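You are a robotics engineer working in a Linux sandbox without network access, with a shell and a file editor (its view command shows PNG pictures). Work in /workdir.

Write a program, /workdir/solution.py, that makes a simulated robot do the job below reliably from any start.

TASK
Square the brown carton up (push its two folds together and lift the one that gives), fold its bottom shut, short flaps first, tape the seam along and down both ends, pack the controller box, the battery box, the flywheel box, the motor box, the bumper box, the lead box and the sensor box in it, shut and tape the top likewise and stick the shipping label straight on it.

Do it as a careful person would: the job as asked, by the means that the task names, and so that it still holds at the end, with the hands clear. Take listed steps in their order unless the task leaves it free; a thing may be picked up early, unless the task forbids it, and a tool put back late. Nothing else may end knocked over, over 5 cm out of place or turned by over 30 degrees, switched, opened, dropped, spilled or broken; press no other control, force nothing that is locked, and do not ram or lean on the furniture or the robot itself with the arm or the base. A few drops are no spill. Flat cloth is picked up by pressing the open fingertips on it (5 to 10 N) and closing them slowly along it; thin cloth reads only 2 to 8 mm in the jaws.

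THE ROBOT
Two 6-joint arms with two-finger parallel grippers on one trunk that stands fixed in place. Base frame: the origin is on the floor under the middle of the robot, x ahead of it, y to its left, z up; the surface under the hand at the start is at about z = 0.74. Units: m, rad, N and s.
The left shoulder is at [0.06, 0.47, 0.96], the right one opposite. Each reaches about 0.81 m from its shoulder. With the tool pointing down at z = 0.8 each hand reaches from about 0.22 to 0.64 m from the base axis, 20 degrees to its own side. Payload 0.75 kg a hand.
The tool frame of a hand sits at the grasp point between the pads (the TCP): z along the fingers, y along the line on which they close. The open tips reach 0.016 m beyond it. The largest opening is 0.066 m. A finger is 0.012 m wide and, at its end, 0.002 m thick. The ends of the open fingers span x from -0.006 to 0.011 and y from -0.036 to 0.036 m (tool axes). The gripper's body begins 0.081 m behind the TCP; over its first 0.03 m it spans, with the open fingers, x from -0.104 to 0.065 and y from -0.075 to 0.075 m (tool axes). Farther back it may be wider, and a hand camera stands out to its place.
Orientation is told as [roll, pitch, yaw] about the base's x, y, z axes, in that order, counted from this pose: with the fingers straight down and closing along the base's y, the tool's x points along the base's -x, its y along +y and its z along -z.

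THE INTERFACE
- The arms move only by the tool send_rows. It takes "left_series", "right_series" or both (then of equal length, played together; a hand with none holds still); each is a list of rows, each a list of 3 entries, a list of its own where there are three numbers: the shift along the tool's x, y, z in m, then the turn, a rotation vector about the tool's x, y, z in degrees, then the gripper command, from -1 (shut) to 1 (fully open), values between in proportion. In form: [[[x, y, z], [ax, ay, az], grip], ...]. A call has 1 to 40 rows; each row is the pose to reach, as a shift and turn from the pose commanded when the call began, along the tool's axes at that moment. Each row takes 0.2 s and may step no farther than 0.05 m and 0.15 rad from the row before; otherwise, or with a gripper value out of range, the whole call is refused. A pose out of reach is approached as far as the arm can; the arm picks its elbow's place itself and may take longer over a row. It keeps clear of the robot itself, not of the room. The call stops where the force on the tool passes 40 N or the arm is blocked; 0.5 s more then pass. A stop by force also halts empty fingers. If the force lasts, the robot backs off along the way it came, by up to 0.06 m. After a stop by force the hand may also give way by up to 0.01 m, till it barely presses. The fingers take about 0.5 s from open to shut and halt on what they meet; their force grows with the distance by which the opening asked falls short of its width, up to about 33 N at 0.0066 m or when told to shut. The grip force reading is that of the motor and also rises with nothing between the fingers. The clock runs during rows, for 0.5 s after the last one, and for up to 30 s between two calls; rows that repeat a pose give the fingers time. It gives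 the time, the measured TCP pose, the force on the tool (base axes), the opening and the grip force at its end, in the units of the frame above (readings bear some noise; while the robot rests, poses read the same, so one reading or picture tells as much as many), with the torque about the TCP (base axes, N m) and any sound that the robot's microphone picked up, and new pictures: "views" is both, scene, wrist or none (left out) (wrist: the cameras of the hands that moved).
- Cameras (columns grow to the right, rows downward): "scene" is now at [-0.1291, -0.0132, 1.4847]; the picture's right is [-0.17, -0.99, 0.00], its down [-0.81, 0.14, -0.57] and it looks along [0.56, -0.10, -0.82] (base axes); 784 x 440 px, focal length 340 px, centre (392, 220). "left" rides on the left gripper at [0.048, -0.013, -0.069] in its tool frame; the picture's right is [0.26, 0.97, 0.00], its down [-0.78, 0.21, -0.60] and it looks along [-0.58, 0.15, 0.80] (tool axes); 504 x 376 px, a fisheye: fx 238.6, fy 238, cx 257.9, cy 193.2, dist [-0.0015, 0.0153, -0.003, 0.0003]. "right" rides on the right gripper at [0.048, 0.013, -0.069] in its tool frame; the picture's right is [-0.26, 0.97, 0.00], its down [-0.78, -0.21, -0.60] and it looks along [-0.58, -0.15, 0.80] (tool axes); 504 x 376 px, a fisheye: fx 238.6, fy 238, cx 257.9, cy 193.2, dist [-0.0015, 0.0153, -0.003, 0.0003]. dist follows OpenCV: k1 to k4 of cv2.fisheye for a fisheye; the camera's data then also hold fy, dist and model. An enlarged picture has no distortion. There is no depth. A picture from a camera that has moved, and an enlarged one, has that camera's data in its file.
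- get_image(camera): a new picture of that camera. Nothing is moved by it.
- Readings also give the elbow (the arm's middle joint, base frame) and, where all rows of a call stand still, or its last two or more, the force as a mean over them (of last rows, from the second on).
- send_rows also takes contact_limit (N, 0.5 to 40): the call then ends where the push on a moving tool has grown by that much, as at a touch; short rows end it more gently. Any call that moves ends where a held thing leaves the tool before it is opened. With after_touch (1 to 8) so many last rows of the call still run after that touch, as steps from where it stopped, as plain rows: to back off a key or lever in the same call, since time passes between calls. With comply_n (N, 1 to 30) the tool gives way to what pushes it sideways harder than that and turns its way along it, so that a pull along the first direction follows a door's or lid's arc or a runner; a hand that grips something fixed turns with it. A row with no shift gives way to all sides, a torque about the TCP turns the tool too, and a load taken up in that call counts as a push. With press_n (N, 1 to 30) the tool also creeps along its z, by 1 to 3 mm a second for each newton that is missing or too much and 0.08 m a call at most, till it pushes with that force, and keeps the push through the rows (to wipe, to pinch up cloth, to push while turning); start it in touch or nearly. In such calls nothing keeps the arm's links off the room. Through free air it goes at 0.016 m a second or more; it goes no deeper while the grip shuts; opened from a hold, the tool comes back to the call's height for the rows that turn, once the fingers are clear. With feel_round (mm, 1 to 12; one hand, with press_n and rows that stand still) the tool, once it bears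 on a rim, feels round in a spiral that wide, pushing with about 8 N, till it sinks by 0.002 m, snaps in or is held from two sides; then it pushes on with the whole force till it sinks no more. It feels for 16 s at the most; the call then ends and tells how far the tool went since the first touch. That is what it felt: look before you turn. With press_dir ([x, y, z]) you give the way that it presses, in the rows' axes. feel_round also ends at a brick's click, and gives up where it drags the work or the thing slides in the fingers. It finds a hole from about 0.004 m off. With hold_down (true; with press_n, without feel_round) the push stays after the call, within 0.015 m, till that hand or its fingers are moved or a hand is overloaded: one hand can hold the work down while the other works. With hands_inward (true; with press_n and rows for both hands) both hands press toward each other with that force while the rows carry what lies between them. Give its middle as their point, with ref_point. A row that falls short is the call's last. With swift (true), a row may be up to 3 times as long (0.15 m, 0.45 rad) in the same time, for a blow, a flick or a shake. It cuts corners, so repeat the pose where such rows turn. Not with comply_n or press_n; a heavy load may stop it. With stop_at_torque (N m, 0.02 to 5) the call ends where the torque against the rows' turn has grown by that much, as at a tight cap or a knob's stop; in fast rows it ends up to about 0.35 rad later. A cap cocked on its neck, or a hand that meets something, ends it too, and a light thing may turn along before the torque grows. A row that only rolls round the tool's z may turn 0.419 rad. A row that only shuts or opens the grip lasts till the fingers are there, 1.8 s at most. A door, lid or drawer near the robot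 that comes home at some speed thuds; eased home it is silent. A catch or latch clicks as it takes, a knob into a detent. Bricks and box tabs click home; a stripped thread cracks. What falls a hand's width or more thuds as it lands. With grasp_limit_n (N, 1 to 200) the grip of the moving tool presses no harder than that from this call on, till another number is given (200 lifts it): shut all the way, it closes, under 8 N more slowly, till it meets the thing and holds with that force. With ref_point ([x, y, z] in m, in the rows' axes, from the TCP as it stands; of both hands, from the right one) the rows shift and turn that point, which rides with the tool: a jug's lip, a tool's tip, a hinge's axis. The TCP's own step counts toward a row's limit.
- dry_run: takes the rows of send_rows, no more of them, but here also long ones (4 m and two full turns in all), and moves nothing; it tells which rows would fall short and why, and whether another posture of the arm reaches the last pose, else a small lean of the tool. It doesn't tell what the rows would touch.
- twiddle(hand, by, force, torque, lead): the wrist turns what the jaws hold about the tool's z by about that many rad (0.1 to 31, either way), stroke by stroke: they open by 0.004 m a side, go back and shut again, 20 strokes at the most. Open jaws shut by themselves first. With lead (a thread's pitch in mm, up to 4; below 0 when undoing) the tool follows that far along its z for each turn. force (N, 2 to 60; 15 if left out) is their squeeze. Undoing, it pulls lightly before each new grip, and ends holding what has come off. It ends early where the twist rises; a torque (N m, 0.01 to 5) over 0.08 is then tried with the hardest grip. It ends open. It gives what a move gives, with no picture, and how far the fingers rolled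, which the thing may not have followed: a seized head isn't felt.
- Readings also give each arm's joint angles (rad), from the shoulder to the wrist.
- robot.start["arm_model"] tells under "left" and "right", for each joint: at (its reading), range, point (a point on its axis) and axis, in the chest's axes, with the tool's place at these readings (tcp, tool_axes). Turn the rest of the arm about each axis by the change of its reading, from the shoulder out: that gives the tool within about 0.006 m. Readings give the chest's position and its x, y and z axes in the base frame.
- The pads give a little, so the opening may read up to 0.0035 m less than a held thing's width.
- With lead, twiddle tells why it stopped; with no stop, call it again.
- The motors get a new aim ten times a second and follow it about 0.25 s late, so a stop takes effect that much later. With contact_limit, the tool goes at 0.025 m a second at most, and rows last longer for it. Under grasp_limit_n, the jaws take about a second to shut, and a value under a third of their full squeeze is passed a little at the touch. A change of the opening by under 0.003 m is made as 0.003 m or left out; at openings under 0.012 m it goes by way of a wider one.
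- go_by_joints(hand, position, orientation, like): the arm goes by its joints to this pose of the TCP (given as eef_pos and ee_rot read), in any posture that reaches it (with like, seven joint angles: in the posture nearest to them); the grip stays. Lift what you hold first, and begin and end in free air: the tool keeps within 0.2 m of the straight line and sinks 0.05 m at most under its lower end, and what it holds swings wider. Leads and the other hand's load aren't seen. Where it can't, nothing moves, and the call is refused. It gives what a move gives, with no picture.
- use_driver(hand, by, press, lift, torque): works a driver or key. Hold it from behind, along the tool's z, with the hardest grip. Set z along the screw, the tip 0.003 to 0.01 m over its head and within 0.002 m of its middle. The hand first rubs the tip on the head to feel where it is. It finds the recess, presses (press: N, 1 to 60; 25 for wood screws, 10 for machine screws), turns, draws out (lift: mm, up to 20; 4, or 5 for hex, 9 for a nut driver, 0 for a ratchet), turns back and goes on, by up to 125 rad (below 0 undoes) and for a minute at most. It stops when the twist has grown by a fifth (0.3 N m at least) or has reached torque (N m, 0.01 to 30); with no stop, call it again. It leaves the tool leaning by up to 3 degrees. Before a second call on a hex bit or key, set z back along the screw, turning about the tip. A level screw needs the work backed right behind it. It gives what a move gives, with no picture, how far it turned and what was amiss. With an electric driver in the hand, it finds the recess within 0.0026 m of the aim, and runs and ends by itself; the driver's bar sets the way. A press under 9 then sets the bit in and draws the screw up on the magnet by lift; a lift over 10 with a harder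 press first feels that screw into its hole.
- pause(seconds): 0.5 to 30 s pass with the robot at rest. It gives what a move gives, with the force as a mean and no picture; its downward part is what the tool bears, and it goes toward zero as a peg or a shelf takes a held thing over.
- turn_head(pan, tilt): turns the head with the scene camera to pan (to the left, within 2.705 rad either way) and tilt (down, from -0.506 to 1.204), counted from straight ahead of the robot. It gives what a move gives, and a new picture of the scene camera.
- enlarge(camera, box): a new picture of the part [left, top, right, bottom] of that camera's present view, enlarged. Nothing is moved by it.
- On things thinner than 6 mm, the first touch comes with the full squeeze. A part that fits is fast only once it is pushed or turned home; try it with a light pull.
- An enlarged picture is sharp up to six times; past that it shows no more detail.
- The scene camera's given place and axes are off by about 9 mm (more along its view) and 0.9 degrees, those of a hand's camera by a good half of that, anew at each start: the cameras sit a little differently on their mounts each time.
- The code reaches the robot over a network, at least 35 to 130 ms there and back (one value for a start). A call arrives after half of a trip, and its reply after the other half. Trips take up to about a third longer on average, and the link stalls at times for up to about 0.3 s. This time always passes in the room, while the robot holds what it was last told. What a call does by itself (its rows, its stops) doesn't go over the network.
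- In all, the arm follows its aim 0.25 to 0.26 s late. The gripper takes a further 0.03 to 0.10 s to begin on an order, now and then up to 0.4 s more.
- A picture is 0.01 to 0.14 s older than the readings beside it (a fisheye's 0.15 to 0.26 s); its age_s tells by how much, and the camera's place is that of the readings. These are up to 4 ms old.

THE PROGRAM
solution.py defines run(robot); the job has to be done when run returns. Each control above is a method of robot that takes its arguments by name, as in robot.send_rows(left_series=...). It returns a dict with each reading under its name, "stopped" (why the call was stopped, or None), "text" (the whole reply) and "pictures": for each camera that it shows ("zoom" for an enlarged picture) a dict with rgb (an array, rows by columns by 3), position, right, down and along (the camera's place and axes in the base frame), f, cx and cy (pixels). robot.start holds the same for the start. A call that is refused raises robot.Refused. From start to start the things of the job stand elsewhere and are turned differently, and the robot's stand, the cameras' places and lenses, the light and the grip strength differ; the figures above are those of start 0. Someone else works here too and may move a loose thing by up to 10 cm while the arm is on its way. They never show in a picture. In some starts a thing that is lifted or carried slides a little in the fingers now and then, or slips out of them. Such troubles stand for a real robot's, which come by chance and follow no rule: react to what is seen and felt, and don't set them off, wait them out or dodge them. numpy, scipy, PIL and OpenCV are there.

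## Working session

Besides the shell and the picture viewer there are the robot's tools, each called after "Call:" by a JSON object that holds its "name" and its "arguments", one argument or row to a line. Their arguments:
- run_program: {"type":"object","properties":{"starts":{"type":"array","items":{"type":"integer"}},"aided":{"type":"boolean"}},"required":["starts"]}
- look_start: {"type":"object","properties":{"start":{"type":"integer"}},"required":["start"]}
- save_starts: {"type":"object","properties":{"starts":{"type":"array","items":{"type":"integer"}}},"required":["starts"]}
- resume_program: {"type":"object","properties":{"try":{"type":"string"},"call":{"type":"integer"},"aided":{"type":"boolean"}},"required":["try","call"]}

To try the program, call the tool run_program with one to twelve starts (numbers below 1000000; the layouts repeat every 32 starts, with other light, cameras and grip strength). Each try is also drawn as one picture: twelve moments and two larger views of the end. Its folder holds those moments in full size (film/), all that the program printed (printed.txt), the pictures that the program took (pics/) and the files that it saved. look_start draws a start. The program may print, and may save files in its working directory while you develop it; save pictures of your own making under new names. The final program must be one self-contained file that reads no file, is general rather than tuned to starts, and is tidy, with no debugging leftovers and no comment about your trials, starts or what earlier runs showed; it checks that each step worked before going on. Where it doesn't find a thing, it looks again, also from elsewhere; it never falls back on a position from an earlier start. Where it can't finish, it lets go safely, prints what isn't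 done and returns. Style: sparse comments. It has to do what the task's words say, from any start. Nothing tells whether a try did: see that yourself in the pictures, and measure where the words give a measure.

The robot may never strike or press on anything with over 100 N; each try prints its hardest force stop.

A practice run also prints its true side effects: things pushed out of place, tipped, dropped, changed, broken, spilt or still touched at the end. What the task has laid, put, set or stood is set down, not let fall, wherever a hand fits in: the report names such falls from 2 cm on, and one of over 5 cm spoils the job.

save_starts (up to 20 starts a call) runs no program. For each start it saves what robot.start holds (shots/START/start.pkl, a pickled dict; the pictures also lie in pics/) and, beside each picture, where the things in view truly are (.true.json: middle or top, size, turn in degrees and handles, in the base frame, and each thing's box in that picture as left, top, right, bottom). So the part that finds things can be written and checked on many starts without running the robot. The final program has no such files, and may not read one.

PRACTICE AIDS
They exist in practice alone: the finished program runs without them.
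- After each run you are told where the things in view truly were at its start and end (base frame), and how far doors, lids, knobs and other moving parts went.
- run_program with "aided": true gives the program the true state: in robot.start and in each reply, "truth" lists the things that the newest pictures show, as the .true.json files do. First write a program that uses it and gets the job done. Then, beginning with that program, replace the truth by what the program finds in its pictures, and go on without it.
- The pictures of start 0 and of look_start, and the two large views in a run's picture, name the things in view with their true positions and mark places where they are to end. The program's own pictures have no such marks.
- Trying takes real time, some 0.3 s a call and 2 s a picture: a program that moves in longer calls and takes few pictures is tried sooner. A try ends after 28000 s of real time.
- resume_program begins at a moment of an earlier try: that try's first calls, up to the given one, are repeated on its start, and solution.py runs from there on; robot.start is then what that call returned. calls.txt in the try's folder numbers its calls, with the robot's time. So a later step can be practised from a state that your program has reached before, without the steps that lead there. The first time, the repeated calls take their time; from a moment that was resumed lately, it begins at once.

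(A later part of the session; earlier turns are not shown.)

```bash
cd /workdir && ls runs | tail -15 && ls runs/137_start75 && wc -l runs/137_start75/log.txt && tail -n 70 runs/137_start75/log.txt | cut -c1-200
```

```text
136_start82
136_start83
136_start94
137_start32
137_start34
137_start57
137_start64
137_start66
137_start68
137_start69
137_start70
137_start71
137_start72
137_start74
137_start75
cal.dat
calibrate.ck
calls.txt
clear.ck
film
film.png
lay_down.ck
log.txt
pics
printed.txt
solution.py
square.ck
stand_up.ck
survey.ck
tape_bottom1.ck
tape_bottom2.ck
turn_round1.ck
turn_upright.ck
236 runs/137_start75/log.txt
  #446 f0 tw-0 read[-139    3  -46] true[-142   -2  -42] psi166 yw-2 F[-7 -2 -6] w21.7
  #447 f2 tw-0 read[-140    2  -46] true[-142   -2  -43] psi165 yw-3 F[-10  -2  -6] w21.7 rip
  #448 f4 tw-0 read[-139    2  -38] true[-143   -2  -38] psi164 yw-3 F[-12  -2  -8] w21.7 rip
  #449 f4 tw-0 read[-139    2  -29] true[-142   -1  -30] psi163 yw-3 F[-13  -2  -8] w21.7
  #450 f5 tw-0 read[-138    2  -19] true[-142   -1  -24] psi162 yw-1 F[-12  -2  -8] w22.0
  #451 f5 tw-1 read[-137    4   -6] true[-142    3  -12] psi162 yw-0 F[-7 -0 -7] w22.0 rip
  #452 f5 tw-1 read[-136    3    3] true[-142    1   -4] psi162 yw0 F[-7 -1 -6] w22.0
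  #453 f0 tw-1 read[-129    6   21] true[-135   11   22] psi151 yw3 F[-0  0 -8] w22.0 rip
  #454 f0 tw-1 read[-116    7   25] true[-122   10   27] psi126 yw3 F[-1 -1 -5] w21.7
  #455 f0 tw-0 read[-109    7   19] true[-110    9   24] psi103 yw2 F[-2 -4 -3] w21.7
  #457 f0 tw0 read[-105    4    9] true[-102   11   15] psi105 yw2 F[-2 -0  7] w21.7 rip
  #458 f0 tw0 read[-34   4   8] true[-31  11  16] psi112 yw2 F[-3 -4  4] w21.7 rip rip
  #459 f0 tw0 read[41  5  6] true[42 14 15] psi119 yw2 F[-2 -4  4] w21.7 rip rip
  #460 f0 tw0 read[30  5 51] true[32 10 59] psi117 yw2 F[ 0 -1 -6] w21.7
  #461 f0 tw-0 read[-28   7 164] true[-29  12 170] psi125 yw1 F[ 1  3 -7] w21.7 snap
   carton [ 0.406 -0.144] 122 (90, 90, 90, 90) share 0.84 err [8. 2.] 1 tilt None bb90 bw88 fb90 lb92 lw92 rb94 rw92
seam [0.53 0.52 0.52 0.53 0.52 0.54 0.53 0.53 0.5  0.48 0.48 0.51]
   all_card 1.0
taped [0.36 0.34 0.34]
CK tape_bottom2 #482 t=1022
   carton [ 0.406 -0.144] 122 (90, 90, 90, 90) share 0.86 err [8. 2.] 1 tilt None bb90 bw88 fb90 lb92 lw92 rb94 rw92
   carton [ 0.406 -0.144] 122 (90, 90, 90, 90) share 0.86 err [8. 2.] 1 tilt None bb90 bw88 fb90 lb92 lw92 rb94 rw92
agree 2.39 {'left': (50, 90, -15), 'right': (56, 90, -15)}
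   carton [ 0.406 -0.144] 122 (90, 90, 90, 90) share 0.82 err [8. 2.] 1 tilt None bb90 bw88 fb90 lb92 lw92 rb94 rw92
squeezed #495 t=1042 l tip[ 0.287 -0.098  0.938] e[-0. -1. 13.] r[-1. -0. -0.] F[-11.  20.  -2.] w66.1
squeezed #495 t=1042 r tip[ 0.395 -0.272  0.928] e[-3.  2.  0.] r[-0.  0.  0.] F[ 15. -18.   4.] w66.1
0.20521392280152612
laid 4 #503 t=1066 l tip[0.463 0.054 0.92 ] e[-1. -0.  5.] r[ 0. -2. -0.] F[ 1. 17.  2.] w66.1
laid 4 #503 t=1066 r tip[ 0.48  -0.151  0.92 ] e[-3.  2.  3.] r[-0. -1.  1.] F[  2. -17.   4.] w66.1
CK lay_down #506 t=1082
   tube [ 0.425 -0.051] -85 shear 90 share 0.79 err [ 8. -0.] -180 91.8 91.8
agree 1.79 {'left': (15, 90), 'right': (15, 90)}
   tube [ 0.418 -0.052] -85 shear 90 share 0.76 err [ 1. -1.] -180 91.8 91.8
   tube [ 0.418 -0.052] -85 shear 90 share 0.79 err [ 1. -1.] -180 91.8 91.8
agree 1.8 {'left': (15, 90), 'right': (15, 90)}
   tube [ 0.418 -0.052] -85 shear 90 share 0.80 err [ 1. -1.] -180 91.8 91.8
pinch #524 t=1109 l tip[0.309 0.06  0.885] e[-2. -1.  2.] r[ 0. -0. -0.] F[-1.  2.  4.] w2.7
pinch #524 t=1109 r tip[ 0.335 -0.179  0.88 ] e[ 1.  3. -3.] r[ 1.  0. -0.] F[-0. -4.  2.] w2.3
stood #525 t=1115 l tip[0.369 0.079 0.899] e[-1. -2.  8.] r[-1.  0. -1.] F[ 0.  0. 16.] w2.7
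stood #525 t=1115 r tip[ 0.433 -0.153  0.895] e[-0.  1.  5.] r[ 0.  0. -0.] F[ 0.  0. 18.] w2.3
CK turn_upright #529 t=1129
   carton [ 0.351 -0.051] 107 (0, 0, 0, 0) share 0.95 err [10.  0.] 1 tilt None bb90 bw88 fb90 lb90 lw92 rb92 rw92
   carton [ 0.351 -0.051] 107 (0, 0, 0, 0) share 0.84 err [10.  0.] 1 tilt None bb90 bw88 fb90 lb90 lw92 rb92 rw92
drag (0, 0, 1)
pinch #535 t=1139 r tip[ 0.267 -0.076  0.893] e[-0. -0. -2.] r[-0. -0.  1.] F[-0. -0.  9.] w2.3
   carton [ 0.372 -0.002] 122 (0, 0, 0, 0) share 0.97 err [10.  1.] 1 tilt None bb90 bw88 fb90 lb90 lw92 rb92 rw92
pack controller (0, 26, 0, 0.024)
   see controller near [6. 3. 0.] yaw 0 share 0.96
   grasp controller left (0, 26, 0, 0.024) finger-truth y 8 box [7. 4. 0.] lag [-1.  3. -3.] w -1.8
   carton [ 0.293 -0.091] 106 (0, 0, 0, 0) share 0.77 err [-4. -2.] 0 tilt None bb90 bt6 bw88 fb90 lb90 lw92 rb90 rw92
   carton [ 0.293 -0.092] 106 (0, 0, 0, 0) share 0.81 err [-4. -2.] 0 tilt None bb90 bt6 bw88 fb90 lb90 lw92 rb90 rw92
   carton [ 0.303 -0.087] 107 (0, 0, 0, 0) share 0.75 err [8. 1.] -1 tilt None bb90 bw88 fb90 lb90 lw92 rb90 rw92
   carton [ 0.303 -0.087] 107 (0, 0, 0, 0) share 0.74 err [8. 1.] -1 tilt None bb90 bw88 fb90 lb90 lw92 rb90 rw92
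   carton [ 0.303 -0.087] 107 (0, 0, 0, 0) share 0.71 err [8. 1.] -1 tilt None bb90 bw88 fb90 lb90 lw92 rb90 rw92
drag (0, 0, 1)
pinch #567 t=1192 r tip[ 0.218 -0.114  0.893] e[-1. -2. -2.] r[0. 0. 0.] F[1. 2. 6.] w2.3
   carton [ 0.369 -0.004] 121 (0, 0, 0, 0) share 0.95 err [10.  1.] 0 tilt None bb90 bw88 fb90 lb90 lw92 rb90 rw92
   carton [ 0.37  -0.004] 121 (0, 0, 0, 0) share 0.93 err [11.  1.] 0 tilt None bb90 bw88 fb90 lb90 lw92 rb90 rw92
   swing 72 0.067 0.28
   held shift [35. -9. 23.] tilt 68
FAIL #575 pack:2475>pack_box:2467>stow:2439>put:1558>choose:504 Cramped('the left hand finds no posture for its work')
   carton [ 0.369 -0.004] 121 (0, 0, 0, 0) share 0.96 err [10.  1.] 0 tilt None bb90 bw88 fb90 lb90 lw92 rb90 rw92
pack controller []
FAIL #581 pack:2475>pack_box:2466>restage:2485 Failed('the controller box is out of reach')
   carton [ 0.37  -0.004] 121 (0, 0, 0, 0) share 0.95 err [11.  1.] 0 tilt None bb90 bw88 fb90 lb90 lw92 rb90 rw92
pack controller []
FAIL #586 pack:2475>pack_box:2466>restage:2485 Failed('the controller box is out of reach')
   carton [ 0.37  -0.004] 121 (0, 0, 0, 0) share 0.96 err [11.  1.] 0 tilt None bb90 bw88 fb90 lb90 lw92 rb90 rw92
pack controller []
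FAIL #591 pack:2475>pack_box:2466>restage:2485 Failed('the controller box is out of reach')
```

```bash
cd /workdir && cat l.sh && W=150 G='FAIL|STOP|thud|fallen|gives False' ./l.sh '137_*' 8
```

```text
#!/bin/bash
# l.sh RUNGLOB [lines] : logs (X exclude, G include, W width)
cd /workdir; for R in $(ls -d runs/${1}*); do echo "== $R"; cut -c1-${W:-170} $R/log.txt | grep -Ev "${X:-^$}" | grep -E "${G:-.}" | tail -${2:-40}; done
== runs/137_start32
== runs/137_start34
== runs/137_start57
== runs/137_start64
== runs/137_start66
== runs/137_start68
== runs/137_start69
   #519 send_rows STOP stopped in row 1 (left hand): the force on the tool passed its limit at 40 N (the readings are from after the stop); the
== runs/137_start70
== runs/137_start71
== runs/137_start72
   #463 send_rows STOP stopped in row 4 (right hand): the force on the tool passed its limit at 40 N (the readings are from after the stop); th
== runs/137_start74
== runs/137_start75
   #93 send_rows STOP stopped in row 5 (left hand): the held thing left the tool; the commanded pose is now the measured one
FAIL #575 pack:2475>pack_box:2467>stow:2439>put:1558>choose:504 Cramped('the left hand finds no posture for its work')
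FAIL #581 pack:2475>pack_box:2466>restage:2485 Failed('the controller box is out of reach')
FAIL #586 pack:2475>pack_box:2466>restage:2485 Failed('the controller box is out of reach')
FAIL #591 pack:2475>pack_box:2466>restage:2485 Failed('the controller box is out of reach')
```

```bash
cd /workdir && cat src/job.py
```

```text
# ------------------------------------------------------------------ the job

BODY = vec(0.248, 0.178, 0.109)
STATIONS = {  # x, y and axis of the carton, and the least distance of its middle from the table's near edge
    "open": (0.395, -0.11, -92, 0.0), "stand": (0.35, -0.05, 105, 0.09), "tape": (0.395, -0.14, 125, 0.115),
    "turn": (0.455, -0.05, 95, 0.172), "pack": (0.37, 0.0, 122, 0.095), "label": (0.37, -0.025, 119, 0.11)}
STACKS = ((-0.07, 26, 0.024), (0.007, 8, 0.0), (0.078, -14, -0.02))  # place on the carton's axis; the hand's lean and offset there
STACK_OF = dict(zip(BOXES, (0, 0, 1, 1, 2, 2, 1)))
FLOOR = TABLE + 0.006
NOWHERE = Block(-EZ, 0, (0.01, 0.01, 0.01))


def on_table(centre, yaw, size):
    return Block((*centre[:2], TABLE + size[2] / 2), yaw, size)


def across(box, turn):
    """The width of a box between jaws that are turned so far from its length."""
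    return box.size[1 - int(round(turn / 90)) % 2]


def span(box, turn, roll):
    """The widest that jaws can close on a box which they meet askew."""
    skew = rad(abs(wrap(turn, 90)))
    return across(box, turn) / np.cos(skew) / np.cos(rad(roll)) + 0.014 * np.tan(skew)


def box_grasp(box, turn, lean, roll=0, slide=0.0):
    """The open hand round a box, its x turned from the box's length, its wrist leaning that way."""
    way = heading(box.yaw + turn)
    R = expm(way * rad(roll)) @ frame(leaning(way, lean), x=way)
    pad = box.centre + slide * way
    lowest = 0.005 + 0.01 * np.cos(rad(lean)) + 0.008 * abs(np.sin(rad(lean))) + 0.015 * abs(np.sin(rad(roll)))
    pad[2] = max(pad[2], box.top - box.size[2] + lowest)
    return Pose(pad - R @ PAD, R, min(OPEN, span(box, turn, roll) + 0.024))


def jaws(box):
    return Block(box.centre, box.yaw, (0.03, box.size[1] + 0.052, 0.1))


def pick_path(box, *how):
    grasp = box_grasp(box, *how)
    return [grasp.moved(0.025 * EZ - 0.055 * grasp.R[:, 2]), grasp.moved(0.028 * EZ), grasp, grasp.moved(0.06 * EZ)]


def put_path(box, lean, roll, slide=0.0):
    """Down at a slant, which drags a box that hangs by one end level again; then straight up."""
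    down = box_grasp(box, 0, lean, roll, slide)
    return [down.moved(0.075 * EZ - 2 * slide * heading(box.yaw)), down, down.moved(0.06 * EZ)]


def raking(h, box, shift, lean, skew):
    """The fingertips press on a box's top and draw it along."""
    toward = rot_z(rad(skew)) @ unit((shoulder(h) - box.centre) * (1, 1, 0))
    on = tip_at(vec(*box.centre[:2], box.top + 0.004), frame(leaning(toward, lean), x=toward), 0.008)
    return [on.moved(0.05 * EZ + 0.03 * toward), on.moved(0.012 * EZ), on.moved(push=-7 * EZ), on.moved(shift, push=-7 * EZ),
            on.moved(shift + 0.004 * EZ), on.moved(shift + 0.05 * EZ)]


class Job:
    def __init__(self, robot):
        self.rig = Rig(robot)
        self.things = self.rig.things
        self.things.update(dict.fromkeys(BOXES, NOWHERE))
        self.eyes = self.edges = self.flat = self.tube = self.carton = self.label = None
        self.gun = self.gun_home = self.gun_origin = self.gun_width = self.gun_rest = None
        self.droop, self.held, self.label_grip = 0.0, None, None
        self.holding = self.gun_out = self.cramped = False
        self.levels, self.unpacked = [FLOOR] * 3, list(BOXES)
        self.far = 0.1365

    # -------------------------------------------------------------- looking

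    def calibrate(self):
        rig = self.rig
        self.things["leaflet"] = Block((0.92, 0, 0.9), 0, (0.4, 0.7, 0.4))
        self.things["clutter"] = Block((0.55, 0, 0.78), 0, (0.7, 1.4, 0.08))
        rig.rest(*HANDS)
        eyes = self.eyes = Eyes(rig)
        for _ in range(3):
            centre, yaw, _ = eyes.scene().find_flat()
            frame_points = on_table(centre, yaw, (0.47, 0.33, 0.01)).corners()
            shots = [("scene", None, eyes.scene(frame_points))]
            centre, yaw, _ = shots[0][2].find_flat(centre, yaw)
            for h in HANDS:
                views = []
                for q in eyes.viewpoints(h, centre, 8):
                    rig.travel(h, q)
                    views.append((h, eyes.hand(h), rig.joints(h)))
                rig.rest(h)
                eyes.white[h] = np.median([view.white for _, view, _ in views], 0)
                shots += [(h, q, View(view.picture, view.position, view.axes, eyes.white[h])) for _, view, q in views]
            pickle.dump(([(h, q, v.picture) for h, q, v in shots], eyes.whole, rig.robot.truth), open("cal.dat", "wb"))  #D
            (centre, yaw), shares = eyes.calibrate(shots, centre, yaw)
            now = eyes.scene(frame_points).find_flat(centre, yaw)
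            if np.median(shares) > 0.4 and now[2] > 0.5 and norm(now[0] - centre) < 0.004:
                self.flat = now[:2]
                del self.things["clutter"]
                return
        raise Failed("the cameras cannot be calibrated on the flat carton")

    def tools(self):
        return [self.things[k] for k in ("handle", "roll", "feeder") if k in self.things]

    def floor_at(self, point):
        return TABLE + 0.011 * ("flat" in self.things and self.things["flat"].distance(vec(*point[:2], TABLE + 0.005)) < 0)

    def spot_box(self, view, name, near=None):
        cover = self.tools() + [self.things[k] for k in ("carton",) if k in self.things]
        box, share = view.find_box(name, near, TABLE if near is None else self.floor_at(near), cover)
        if near is None and box and self.floor_at(box.centre) > TABLE:
            box, share = view.find_box(name, box.centre, self.floor_at(box.centre))
        cmp_box(self.rig, name, box, share, near is not None)  #D
        if share > 0.5:
            self.things[name] = box
        return share > 0.5

    def see_boxes(self):
        self.rig.rest(*HANDS)
        views = [self.eyes.scene(cuboid((0.24, 0.72), ys, (TABLE,))) for ys in ((-0.2, self.edges[1]), (-0.66, 0.0))]
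        for name in self.unpacked:
            if not (self.held and name == self.held[1]):
                any(self.spot_box(view, name) for view in views)

    def survey(self):
        """Finds the table's edges and all the things of the job."""
        eyes = self.eyes
        ends, side = eyes.scene().find_table()
        self.edges = ends[:, 0].max(), side
        self.note_flat(eyes.scene(on_table(*self.flat, (0.6, 0.46, 0.01)).corners()))
        right = eyes.scene(cuboid((0.26, 0.8), (-0.66, 0.0), (TABLE, TABLE + 0.08)))
        self.note_gun(right)
        self.note_label(right)
        self.see_boxes()
        self.seek_lost()
        cmp_all(self)  #D

    def note_flat(self, view):
        centre, yaw, share = view.find_flat()
        if share < 0.45:
            raise Failed("the flat carton is not to be seen")
        self.flat, self.things["flat"] = (centre, yaw), on_table(centre, yaw, (0.41, 0.273, 0.012))
        self.tube = centre - 0.085 * heading(yaw), yaw, 2

    def note_gun(self, view):
        centre, yaw, share = view.find_gun()
        if share > 0.4:
            self.gun = centre, yaw
            self.things["handle"] = on_table(centre, yaw, (0.13, 0.024, 0.046))
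            self.things["roll"] = on_table(centre + rot_z(rad(yaw)) @ vec(0.155, 0.013, 0), yaw, (0.175, 0.115, 0.06))
        return share > 0.4

    def note_fallen_gun(self, view):
        centre, yaw, share, rest = view.find_fallen_gun()
        if share > 0.27:
            self.gun, self.gun_rest = (centre, wrap(yaw, 360)), rest
            handle, *others = fallen_gun(*rest)
            for name, piece in (("handle", handle), ("roll", np.vstack(others))):
                low, high = piece.min(0) * (1, 1, 0), piece.max(0)
                self.things[name] = on_table(centre + rot_z(rad(yaw)) @ (low + high) * (0.5, 0.5, 0), yaw, high - low)
        return share > 0.27

    def note_label(self, view):
        centre, yaw, share = view.find_label(self.label)
        if share > 0.5:
            self.label = centre, yaw
            self.things["feeder"] = on_table(centre + 0.013 * heading(yaw + 90), yaw, (0.135, 0.155, 0.085))
        return share > 0.5

    def search_table(self, found, what):
        """Looks all over the table, with the arms out of the way and then with the hands' cameras."""
        self.unhand()
        self.rig.rest(*HANDS)
        for y in (0.3, -0.05, -0.4):
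            if found(self.eyes.scene(cuboid((0.22, 0.8), (y - 0.33, y + 0.33), (TABLE,)))):
                return
        for h, x, y in (("left", 0.45, 0.3), ("left", 0.55, 0.05), ("right", 0.55, -0.15), ("right", 0.45, -0.4)):
            seen = found(self.eyes.peer(h, vec(x, y, TABLE), vec(0.2, 0, -1), 0.4, (0.25, 0.38)))
            self.rig.rest(h)
            if seen:
                return
        raise Failed(f"the {what} is not to be seen")

    def seek_lost(self):
        for name in self.unpacked:
            if self.things[name] is NOWHERE and not (self.held and name == self.held[1]):
                self.search_table(lambda view: self.spot_box(view, name), name + " box")

    def seek_box(self, name):
        self.things[name] = NOWHERE
        self.see_boxes()
        self.seek_lost()

    # -------------------------------------------------------------- boxes

    def grasps(self, h, name, askew=False):
        box = self.things[name]
        tilts = list(itertools.product((0, -15, 15, -30, 30), (0, -12, 12))) if askew else [(0, 0)]
        options = [(turn + skew, lean, roll) for turn in (0, 90, 180, 270) for skew, roll in tilts
                   for lean in (-30, -20, -10, 0, 10, 20, 30, 38, 45) if span(box, turn + skew, roll) < 0.0605]
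        return self.rig.ranked(h, lambda *how: pick_path(box, *how), options, ignore=(name, "flat", "leaflet", OTHER[h]),
                               cost=lambda turn, lean, roll: 0.015 * abs(wrap(turn, 90)) + 0.003 * abs(lean) + 0.03 * abs(roll))

    def packing_grasps(self, name, box):
        """Grasps with which the left hand can put this box on its stack."""
        _, lean, slide = STACKS[STACK_OF[name]]
        width = max(k for k in box.size[:2] if k < 0.0605)
        options = [(turn, lean + more, 0, slide) for turn in (0, 90, 180, 270) for more in (0, -3, 3) if across(box, turn) == width]
        return self.rig.ranked("left", lambda *how: pick_path(box, *how), options, ignore=(name, "leaflet", "right"),
                               cost=lambda turn, tilt, *_: 0.03 * abs(tilt - lean))

    def holds(self, h, box, how):
        return across(box, how[0]) - 0.006 < self.rig.width(h) < span(box, how[0], how[2]) + 0.003

    def take(self, h, name, how, q):
        """Takes a box up; False if it is no longer where it was, or not in the jaws."""
        rig, planned = self.rig, self.things[name]
        rig.grip(**{h: box_grasp(planned, *how).gap})
        rig.travel(h, q)
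        if not self.spot_box(self.eyes.hand(h), name, planned.centre):
            self.seek_box(name)
            return False
        box = self.things[name]
        turned = wrap(box.yaw - planned.yaw, 90 if box.size[0] == box.size[1] else 180)
        if box.size[2] != planned.size[2] or abs(turned) > 15:
            return False
        box = Block(box.centre, planned.yaw + turned, box.size)
        _, above, grasp, lifted = pick_path(box, *how)
        rig.move(**{h: above}, shift=0.012)
        rig.settle(h)
        if rig.move(**{h: grasp}, shift=0.007):
            rig.grip(3, **{h: SHUT})
        cmp_grasp(rig, h, name, box, how)  #D
        width = across(box, how[0])
        holds = self.holds(h, box, how)
        rig.move(**{h: lifted.moved(gap=SHUT) if holds else [rig.aim(h).moved(gap=grasp.gap), lifted]}, shift=0.012)
        if not (holds and self.holds(h, box, how)):
            self.seek_box(name)
            return False
        home = Block(box.centre, box.yaw + 90 * round(how[0] / 90), (box.size[:2].sum() - width, width, box.size[2]))
        self.held = h, name, home, how[1:]
        self.things[name] = NOWHERE
        rig.arm[h].carry([(*PAD, norm(home.corners() - grasp.p - grasp.R @ PAD).max() - 0.005)], weight=0.8)
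        return True

    def holds_box(self):
        h, _, home, _ = self.held
        return self.rig.width(h) > home.size[1] - 0.008

    def release(self, spot, down):
        h, name, *_ = self.held
        self.rig.arm[h].carry()
        self.rig.grip(2, **{h: down.gap})
        self.things[name], self.held = spot, None

    def put(self, spot=None):
        """Sets the box in the hand down, or back where it was if something is in the way; looks for it if it was lost."""
        rig, (h, name, home, how) = self.rig, self.held
        path = start, down, above = put_path(spot or home, *how)
        rig.travel(h, rig.choose(h, lambda: path, [()], ignore=("table", *self.things))[1], pace=0.8)
        rig.settle(h, tries=1)
        for share in (0.6, 0.48, 0.36, 0.24, 0.12):
            if self.holds_box():
                rig.move(**{h: down.moved(share * (start.p - down.p), SHUT)}, shift=0.006)
            if spot and self.holds_box() and rig.pose(h).p[2] - down.p[2] > max(0.075 * share + 0.009, 0.016):
                log("   put blocked", share, rig.lag(h))  #D
                rig.move(**{h: start.moved(gap=SHUT)}, shift=0.01)
                self.put()
                self.see_boxes()
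                return
        if self.holds_box():
            rig.lower(h, down, (0.004, 0, -0.004))
        placed = self.holds_box()
        self.release(spot or home, down)
        rig.move(**{h: above}, shift=0.012)
        cmp_box(rig, name, spot or home, 1, "put")  #D
        if not placed:
            self.seek_box(name)

    def shift_box(self, h, name, spots, askew=False):
        """Moves a box to the first of the spots (centre, yaw) that suits; False if there is none."""
        box, rig = self.things[name], self.rig
        others = [self.things[k] for k in self.unpacked if k != name]
        for how, q in self.grasps(h, name, askew)[:6]:
            width = across(box, how[0])
            size = vec(box.size[:2].sum() - width, width, box.size[2])
            for centre, yaw in spots:
                spot = Block((*centre[:2], self.floor_at(centre) + size[2] / 2), yaw, size)
                if any(min(jaws(spot).gap(b), jaws(b).gap(spot)) < 0 or spot.gap(b) < 0.012 for b in others):
                    continue
                if rig.rate(h, put_path(spot, *how[1:]), ignore=(name, "flat", OTHER[h]))[0] > 1.6:
                    log("shift", name, h, how, spot.centre, yaw)  #D
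                    rig.rest(OTHER[h])
                    if self.take(h, name, how, q):
                        self.put(spot)
                    return True
        return False

    def rim(self, spot):
        """How far a box lies within the table's near and left edges."""
        return min(spot.corners()[:, 0].min() - self.edges[0], self.edges[1] - spot.corners()[:, 1].max())

    def rake(self, h, name):
        """Draws a box that cannot be grasped nearer, or away from its neighbours; False if there is no room for that."""
        rig, box = self.rig, self.things[name]
        others = [b for k, b in self.things.items() if k not in (name, "leaflet") and b is not NOWHERE]

        def room(shift):
            spot = Block(box.centre + shift, box.yaw, box.size)
            return min(0.035, self.rim(spot) - 0.01, *(spot.gap(b) for b in others))

        def gain(shift):
            reach = np.maximum(norm((box.centre + [0 * shift, shift] - shoulder(h))[:, :2]), 0.58)
            return 1.5 * (reach[0] - reach[1]) + room(shift) - room(0) - 0.1 * norm(shift)

        shifts = [length * heading(angle) for length in (0.015, 0.03, 0.05, 0.07) for angle in range(0, 360, 15)]
        shifts = [s for s in shifts if gain(s) > 0.012 and min(room(k * s) for k in (0.25, 0.5, 0.75, 1)) > min(room(0), 0.006)]
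        for shift in sorted(shifts, key=gain, reverse=True)[:8] if self.floor_at(box.centre) == TABLE else ():
            ways = rig.ranked(h, lambda *how: raking(h, box, shift, *how), itertools.product((15, 25, 35, 43, 50), (0, -20, 20, -35, 35)),
                              lambda lean, skew: 0.003 * (lean + abs(skew)), (name, "leaflet", OTHER[h]))
            if ways:
                path = raking(h, box, shift, *ways[0][0])
                log("rake", name, h, shift.round(3), ways[0][0])  #D
                rig.rest(OTHER[h])
                rig.enter({h: ways[0][1]}, path[0].gap)
                rig.move(**{h: path[1]}, shift=0.012)
                rig.settle(h)
                rig.move(**{h: path[2:]}, shift=0.005)
                self.seek_box(name)
                return True
        return False

    def station(self, name):
        x, y, axis, inset = STATIONS[name]
        return vec(max(x, self.edges[0] + inset), y, TABLE), axis

    def flat_way(self):
        """The places through which the flat carton goes to where it is opened, with room for a hand beside the gun."""
        (start, yaw), (goal, turned) = self.flat, self.station("open")
        needs = (0.0, (0.43, 0.29, 0)), (0.205, (0.1, 0.11, 0))
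        while any(tool.gap(on_table(goal + along * heading(turned), turned, size)) < 0 for tool in self.tools() for along, size in needs):
            goal = goal + vec(-0.001, 0.005, 0)
        y = max(start[1], goal[1])
        return [(start, yaw), (vec(start[0], y, TABLE), yaw), (vec(goal[0], y, TABLE), turned), (goal, turned)]

    def work_room(self):
        """The parts of the table that the carton and the hands will need."""
        room = [on_table(*self.station(name), BODY + (0.07, 0.07, 0)) for name in STATIONS if name != "open"]
        if self.carton:
            return room
        way = self.flat_way()
        centre, yaw = way[-1]
        return room + [on_table(centre - 0.25 * heading(yaw), yaw, (0.12, 0.15, 0.1))] + [on_table(*place, (0.43, 0.3, 0.1)) for place in way]

    def parking(self, name, room):
        """Spots outside the room, those with the most space round them and in easy reach first."""
        (near, left), spots = self.edges, []
        others = [self.things[k] for k in self.unpacked if k != name]
        for centre in cuboid(np.arange(near + 0.05, 0.68, 0.015), np.arange(0.06, min(left - 0.04, 0.58), 0.015), (0,)):
            reach = norm(centre[:2] - shoulder("left")[:2])
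            for yaw in (0, 90) if reach < 0.58 else (0, -25) if reach < 0.67 else ():
                spot = on_table(centre, yaw, self.things[name].size)
                if self.rim(spot) > 0.018 and min(spot.gap(b) for b in room) > 0.005:
                    cost = (0.4 * max(reach - 0.42, 0) - 0.1 * centre[1] - min(self.rim(spot), 0.045)
                            - min([0.04, *(spot.gap(b) for b in others)]) + 0.01 * (yaw > 0))
                    spots += [(cost, centre, yaw), (cost, centre, yaw + 180)]
        return [spot[1:] for spot in sorted(spots, key=lambda spot: spot[0])]

    def clear(self):
        """Moves the boxes out of the carton's way, to where the left hand can get them."""
        relay = [(vec(x, y, 0), yaw) for x, y in ((0.37, 0.0), (0.4, 0.02), (0.34, -0.03), (0.42, -0.03)) for yaw in range(0, 360, 30)]
        slid = False
        self.seek_lost()
        if self.flat_way()[-1][0][1] > self.station("open")[0][1] + 0.08:
            self.lay_gun_aside()
        for _ in range(30):
            room = self.work_room()
            astray = [k for k in BOXES if min(self.things[k].gap(b) for b in room) < 0 or not self.grasps("left", k)]
            if not astray:
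                self.rig.rest(*HANDS)
                before = {k: b.centre for k, b in self.things.items()}
                self.survey()
                if all(norm(self.things[k].centre - before[k]) < 0.015 for k in before):
                    return
                continue
            astray.sort(key=lambda k: (self.floor_at(self.things[k].centre) == TABLE, -self.things[k].centre[1]))
            remote = [k for k in astray if not self.grasps("left", k)]
            beside = [k for k in BOXES if any(k != a and self.things[k].gap(self.things[a]) < 0.04 for a in astray)]
            if not (any(self.shift_box("left", k, self.parking(k, room)) for k in astray)
                    or any(self.shift_box(h, k, relay, askew) for askew in (False, True) for k in remote for h in HANDS[::-1])
                    or any(self.rake(h, k) for k in remote for h in HANDS)
                    or any(self.shift_box("left", k, self.parking(k, room)) for k in beside)):
                if slid or any(self.things[k].gap(on_table(*place, (0.42, 0.28, 0))) < 0 for k in astray for place in self.flat_way()):
                    break
                slid = True
                self.slide_flat()
        raise Failed("the boxes cannot be cleared out of the way")

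    def keep_clear(self):
        """Moves boxes aside that have got into the standing carton's way."""
        self.see_boxes()
        room = self.work_room()
        for name in self.unpacked:
            if min(self.things[name].gap(b) for b in room) < -0.02:
                self.shift_box("left", name, self.parking(name, room))
        self.rig.rest("left")
```

```bash
cd /workdir && grep -n "def \|^class " src/job2.py && sed -n '/def pack_plan\|def ways_in\|def stow/,$p' src/job2.py | head -5
```

```text
4:    def see_tube(self, shears):
19:    def slide_flat(self):
41:    def touch_table(self, poses):
56:    def open_flat(self, fold, u, force):
69:    def square(self):
82:            def path(h, slide):
113:    def see_carton(self, *states):
124:    def see_flaps(self):
130:    def place(self, carton):
134:    def stands(self, felt):
145:    def stand_up(self, rim=ON_FLAPS):
178:    def drag(self, at, axis, within=0.012):
207:    def plan_shove(self, at, turn):
218:    def shove(self, at, axis, within=0.015):
243:    def approach(self, build, own, cost=None, gap=SHUT):
253:    def crease_short_flaps(self, most):
258:        def path(h, carton, steep):
261:        def bend(first, last, shift=0.008):
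265:        def caught():
288:    def turn_flaps(self, plans, first, last):
301:    def turn_one_by_one(self, plans, first):
307:    def let_go(self):
314:    def unhand(self):
321:    def fold_long_flaps(self):
325:        def path(h, carton, *how):
335:    def hold_shut(self, plans):
353:    def close_bottom(self):
367:    def look_for_gun(self, centre, yaw):
370:    def see_gun(self):
379:    def rate_stroke(self, carton, slant):
383:    def can_tape(self, centre, axis, score=1.5):
393:    def taping_station(self):
407:    def bring_to_tape(self):
413:    def holds_gun(self):
416:    def gun_ways(self, centre, yaw, *ignore):
422:    def take_gun(self):
454:    def recover_gun(self):
469:    def right_gun(self):
505:    def way_home(self, offs):
520:    def put_gun(self, *offs):
545:    def lay_gun_aside(self):
551:    def return_gun(self):
560:    def roll(self, along, up, tilt, inward=0.0, down=0.0):
573:    def roll_strip(self, force):
604:    def see_seam(self):
618:    def taped(self, depth):
629:    def hold_taped(self):
642:    def tape_half(self, shut):
667:    def tape_bottom(self):
670:    def tape_top(self):
673:    def turn_round(self):
680:    def lay_down(self):
712:    def turn_upright(self):
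715:    def stow(self):
752:    def lies_in_carton(self, name):
757:    def pack_box(self, name):
767:    def pack(self):
775:    def restage(self, name):
783:    def fold_top(self):
787:        def first(h, carton, lean):
790:        def path(h, carton, lean, *how):
810:    def close_top(self):
821:    def see_label(self):
831:    def label_ways(self, carton, roll, skew):
835:    def peel_label(self):
863:    def sight_label(self, profile):
869:    def bring_label(self):
888:    def lay_label(self, pitch, *grip):
906:    def dab(self, along, gap=0.034):
911:    def stick_label(self):
932:    def press_label(self):
947:    def stand_clear(self):
951:        def leave(h):
965:    def attempt(self, step):
990:def run(robot):
    def stow(self):
        """Sets the box in the left hand down on its stack; False if it has swung round in the jaws or is lost."""
        rig, (_, name, home, (lean, _, slide)) = self.rig, self.held
        stack = STACK_OF[name]
        for _ in range(4):
```

```bash
cd /workdir && sed -n 712,782p src/job2.py && sed -n 945,1020p src/job2.py && sed -n '/    def rate(/,/    def enter/p' src/core.py | head -90
```

```text
    def turn_upright(self):
        self.stand_up(UPRIGHT)

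    def stow(self):
        """Sets the box in the left hand down on its stack; False if it has swung round in the jaws or is lost."""
        rig, (_, name, home, (lean, _, slide)) = self.rig, self.held
        stack = STACK_OF[name]
        for _ in range(4):
            spot = Block((*self.carton.at(STACKS[stack][0])[:2], self.levels[stack] + home.size[2] / 2), self.carton.axis, home.size)
            path = stowing(self.carton, spot, lean, slide)
            score, q = rig.rate("left", path, ("carton", "table", "right", *BOXES))
            if score:
                rig.travel("left", q, pace=0.8)
                if self.see_carton():
                    break
            self.drag(*self.station("pack"), 0.025 if score else 0.01)
        else:
            raise Failed("the carton does not stay in its place")
        if self.holds_box():
            grasp = box_grasp(home, 0, lean, 0, slide)
            swung = self.eyes.hand("left").has_swung(name, rig.pose("left"), (home.corners() - grasp.p) @ grasp.R)
            cmp_held(self)  #D
            if swung:
                self.put()
                return False
            rig.settle("left")
            rig.move(left=[pose.moved(gap=SHUT) for pose in path[1:-1]], shift=0.01)
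            rig.settle("left", tries=2)
            rig.lower("left", path[-1], np.arange(0.012, -0.017, -0.004))
        placed, top = self.holds_box(), spot.top + rig.pose("left").p[2] - path[-1].p[2]
        self.release(spot, path[-1])
        rig.move(left=[pose for pose in path[-2::-1] if pose.p[2] > rig.aim("left").p[2] - 0.005], shift=0.015)
        cmp_box(rig, name, spot, round(top - spot.top, 3), "put")  #D
        if placed:
            self.levels[stack] = np.clip(top, spot.top - 0.003, spot.top + 0.03)
        elif not self.lies_in_carton(name):
            self.seek_box(name)
            return False
        return True

    def lies_in_carton(self, name):
        view = self.eyes.peer("left", self.carton.at(up=-0.08), -EZ, 0.15, (0.26, 0.32))
        fits = (view.find_box(name, None, level) for level in {FLOOR, *self.levels})
        return any(share > 0.45 and self.things["carton"].distance(box.centre) < 0 for box, share in fits)

    def pack_box(self, name):
        for _ in range(8):
            found = self.packing_grasps(name, self.things[name])
            log("pack", name, found and found[0][0])  #D
            if not found:
                self.restage(name)
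            elif self.take("left", name, *found[0]) and self.stow():
                return
        raise Failed(f"the {name} box cannot be packed")

    def pack(self):
        self.seek_lost()
        self.drag(*self.station("pack"))
        while self.unpacked:
            self.pack_box(self.unpacked[0])
            del self.things[self.unpacked.pop(0)]
        self.rig.rest("left")

    def restage(self, name):
        """Moves a box to where it can be taken in the way that its stack needs."""
        size, room = self.things[name].size, [on_table(self.carton.centre, self.carton.axis, BODY + (0.12, 0.12, 0))]
        spots = (spot for spot in self.parking(name, room) if self.packing_grasps(name, on_table(*spot, size)))
        spots = list(itertools.islice(spots, 30))
        if not (self.shift_box("left", name, spots) or self.rake("left", name) or self.shift_box("left", name, spots, True)):
            raise Failed(f"the {name} box is out of reach")

    # -------------------------------------------------------------- troubles

    def stand_clear(self):
        """Puts down what the hands hold and takes them out of the way, as far as that can be done."""
        rig = self.rig

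        def leave(h):
            if rig.clearance(h, rig.joints(h)[None])[0] < 0.01:
                if not len(rig.arm[h].load):
                    rig.grip(2, **{h: max(rig.width(h), 0.03)})
                rig.withdraw(h)

        self.holding = False
        for h in HANDS:
            rig.arm[h].lose(rig.joints(h))
        for action in (lambda: leave("right"), lambda: leave("left"), lambda: self.held and self.put(),
                       lambda: self.gun_out and self.put_gun(), lambda: rig.rest("left"), lambda: rig.rest("right")):
                action()

    def attempt(self, step):
        """Does a step, starting it afresh after a trouble; True if it got done."""
        self.cramped = False
        for tries in range(4):
            try:
                if self.cramped and tries > 1:
                    self.lay_gun_aside()
                step(self)
                return True
            except Exception as trouble:
                log(f"FAIL #{self.rig.robot.n}", ">".join(f"{f.name}:{f.lineno}" for f in traceback.extract_tb(trouble.__traceback__)[1:]), repr(trouble))  #D
                print(f"Trouble: {trouble}.")
                self.cramped = isinstance(trouble, Cramped)
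                self.stand_clear()
        return False


STEPS = (("calibrating the cameras", Job.calibrate), ("finding the things", Job.survey), ("making room", Job.clear),
         ("squaring the carton", Job.square), ("standing it up", Job.stand_up),
         ("shutting and taping its bottom", Job.tape_bottom), ("turning it round", Job.turn_round), ("taping the other end", Job.tape_bottom),
         ("laying it down", Job.lay_down), ("standing it upright", Job.turn_upright), ("packing the boxes", Job.pack),
         ("shutting and taping its top", Job.tape_top), ("turning it round", Job.turn_round), ("taping the other end", Job.tape_top),
         ("sticking the label on", Job.stick_label), ("pressing it down", Job.press_label), ("laying the tape gun back", Job.return_gun))


def run(robot):
    job = Job(robot)
    for done, (_, step) in enumerate(STEPS):
        if not job.attempt(step):
            left = [what for what, _ in STEPS[done:]]
            if len(left) > 1 and job.attempt(Job.return_gun):
                left.pop()
            print(f"Not done: {', '.join(left)}.")
            return
    print("The carton is packed, taped and labelled.")
    def rate(self, h, path, ignore=(), wrists=(0, 1)):
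        """How well the arm can follow a path (0: not at all), and the joint angles to begin it with."""
        arm, best = self.arm[h], (0.0, None)
        if not margin(arm.postures(path)).max(0).min() > 0.03:
            return best
        path = densify(path)
        gap = max(arm.gap if a.gap is None else a.gap for a in path)
        for q in arm.postures(path[:1])[wrists, 0]:
            Q = arm.track(path, q)
            joints = min(margin(Q).min() - 0.03, Q[:, 2].min() - 0.4, 0.3)
            wrist = min(np.abs(Q[:, 4]).min() - 0.1, 0.9 - np.abs(np.diff(Q, axis=0)).max(initial=0), 0.3)
            room = min(20 * self.clearance(h, Q, ignore, gap).min(), 0.3) if joints > 0 and wrist > 0 else 0
            if room > 0:
                score = 1 + np.sqrt(0.3 * vec(joints, wrist, room)).sum() - 0.005 * np.abs(q - arm.want).sum()
                best = max(best, (score, q), key=lambda b: b[0])
        return best

    def ranked(self, h, build, options, cost=None, ignore=(), wrists=(0, 1)):
        """(option, first joint angles) for the options whose paths the arm can follow, the best first."""
        rated = [(*self.rate(h, build(*option), ignore, wrists), option) for option in options]
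        rated = [(score - (cost(*option) if cost else 0), option, q) for score, q, option in rated if score]
        return [(option, q) for _, option, q in sorted(rated, key=lambda r: -r[0])]

    def choose(self, h, build, options, cost=None, ignore=()):
        found = self.ranked(h, build, options, cost, ignore)
        if not found:
            raise Cramped(f"the {h} hand finds no posture for its work")
        return found[0]

    def agree(self, build, shared, own=((),), cost=None, ignore=()):
        """For each hand, the arguments of its path and its first joint angles: one shared option, and one of its own."""
        best, plans = 0.0, None
        for common in shared:
            rated = {}
            for h in HANDS:
                tried = [(*self.rate(h, build(h, *common, *option), (*ignore, OTHER[h])), (*common, *option)) for option in own]
                tried = [(score - (cost(*option) if cost else 0), option, q) for score, q, option in tried if score]
                if not tried:
                    break
                rated[h] = max(tried, key=lambda t: t[0])
            scores = [r[0] for r in rated.values()]
            if len(rated) == 2 and sum(scores) + min(scores) > best:
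                best, plans = sum(scores) + min(scores), {h: r[1:] for h, r in rated.items()}
        if plans is None:
            raise Cramped("the two hands find no posture for their work")
        log("agree", round(best / 3, 2), {h: p[0] for h, p in plans.items()})  #D
        return {h: p[0] for h, p in plans.items()}, {h: p[1] for h, p in plans.items()}

    def both(self, build, **options):
        return self.move(build("left"), build("right"), **options)

    def enter(self, goals, gap):
```

```bash
cd /workdir && sed -n 536,600p runs/137_start75/calls.txt | cut -c1-150 | head -70; ls runs/137_start75/pics | tail -30
```

```text
536 1141.0 s send_rows
537 1142.2 s send_rows
538 1143.8 s send_rows
539 1150.4 s send_rows
540 1150.5 s enlarge
541 1151.8 s send_rows
542 1156.6 s send_rows
543 1157.4 s send_rows
544 1159.1 s send_rows
545 1159.9 s send_rows
546 1160.7 s send_rows
547 1161.4 s send_rows
548 1163.0 s send_rows
549 1164.4 s send_rows
550 1166.0 s send_rows
551 1169.0 s send_rows
552 1171.1 s send_rows
553 1171.2 s enlarge
554 1171.6 s enlarge
555 1177.3 s send_rows
556 1178.4 s send_rows
557 1184.0 s send_rows
558 1184.1 s enlarge
559 1184.3 s enlarge
560 1185.4 s send_rows
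561 1186.6 s send_rows
562 1186.7 s enlarge
563 1187.6 s send_rows
564 1188.4 s send_rows
565 1189.1 s send_rows
566 1190.9 s send_rows
567 1192.5 s send_rows
568 1196.5 s send_rows
569 1197.7 s send_rows
570 1199.3 s send_rows
571 1205.9 s send_rows
572 1206.0 s enlarge
573 1212.9 s send_rows
574 1213.0 s enlarge
575 1213.9 s send_rows
576 1216.1 s send_rows
577 1221.6 s send_rows
578 1222.4 s go_by_joints
579 1223.6 s send_rows
580 1224.4 s go_by_joints
581 1224.5 s enlarge
582 1255.7 s send_rows
583 1256.5 s go_by_joints
584 1257.6 s send_rows
585 1258.4 s go_by_joints
586 1258.5 s enlarge
587 1289.7 s send_rows
588 1290.4 s go_by_joints
589 1291.6 s send_rows
590 1292.4 s go_by_joints
591 1292.5 s enlarge
592 1323.7 s send_rows
593 1324.4 s go_by_joints
594 1325.6 s send_rows
595 1326.4 s go_by_joints
582_zoom.json
582_zoom.png
585_zoom.json
585_zoom.png
592_zoom.json
592_zoom.png
596_left.json
596_left.png
606_zoom.json
606_zoom.png
607_zoom.json
607_zoom.png
611_zoom.json
611_zoom.png
612_zoom.json
612_zoom.png
615_zoom.json
615_zoom.png
625_zoom.json
625_zoom.png
627_zoom.json
627_zoom.png
628_left.json
628_left.png
635_zoom.json
635_zoom.png
640_zoom.json
640_zoom.png
646_zoom.json
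646_zoom.png
```

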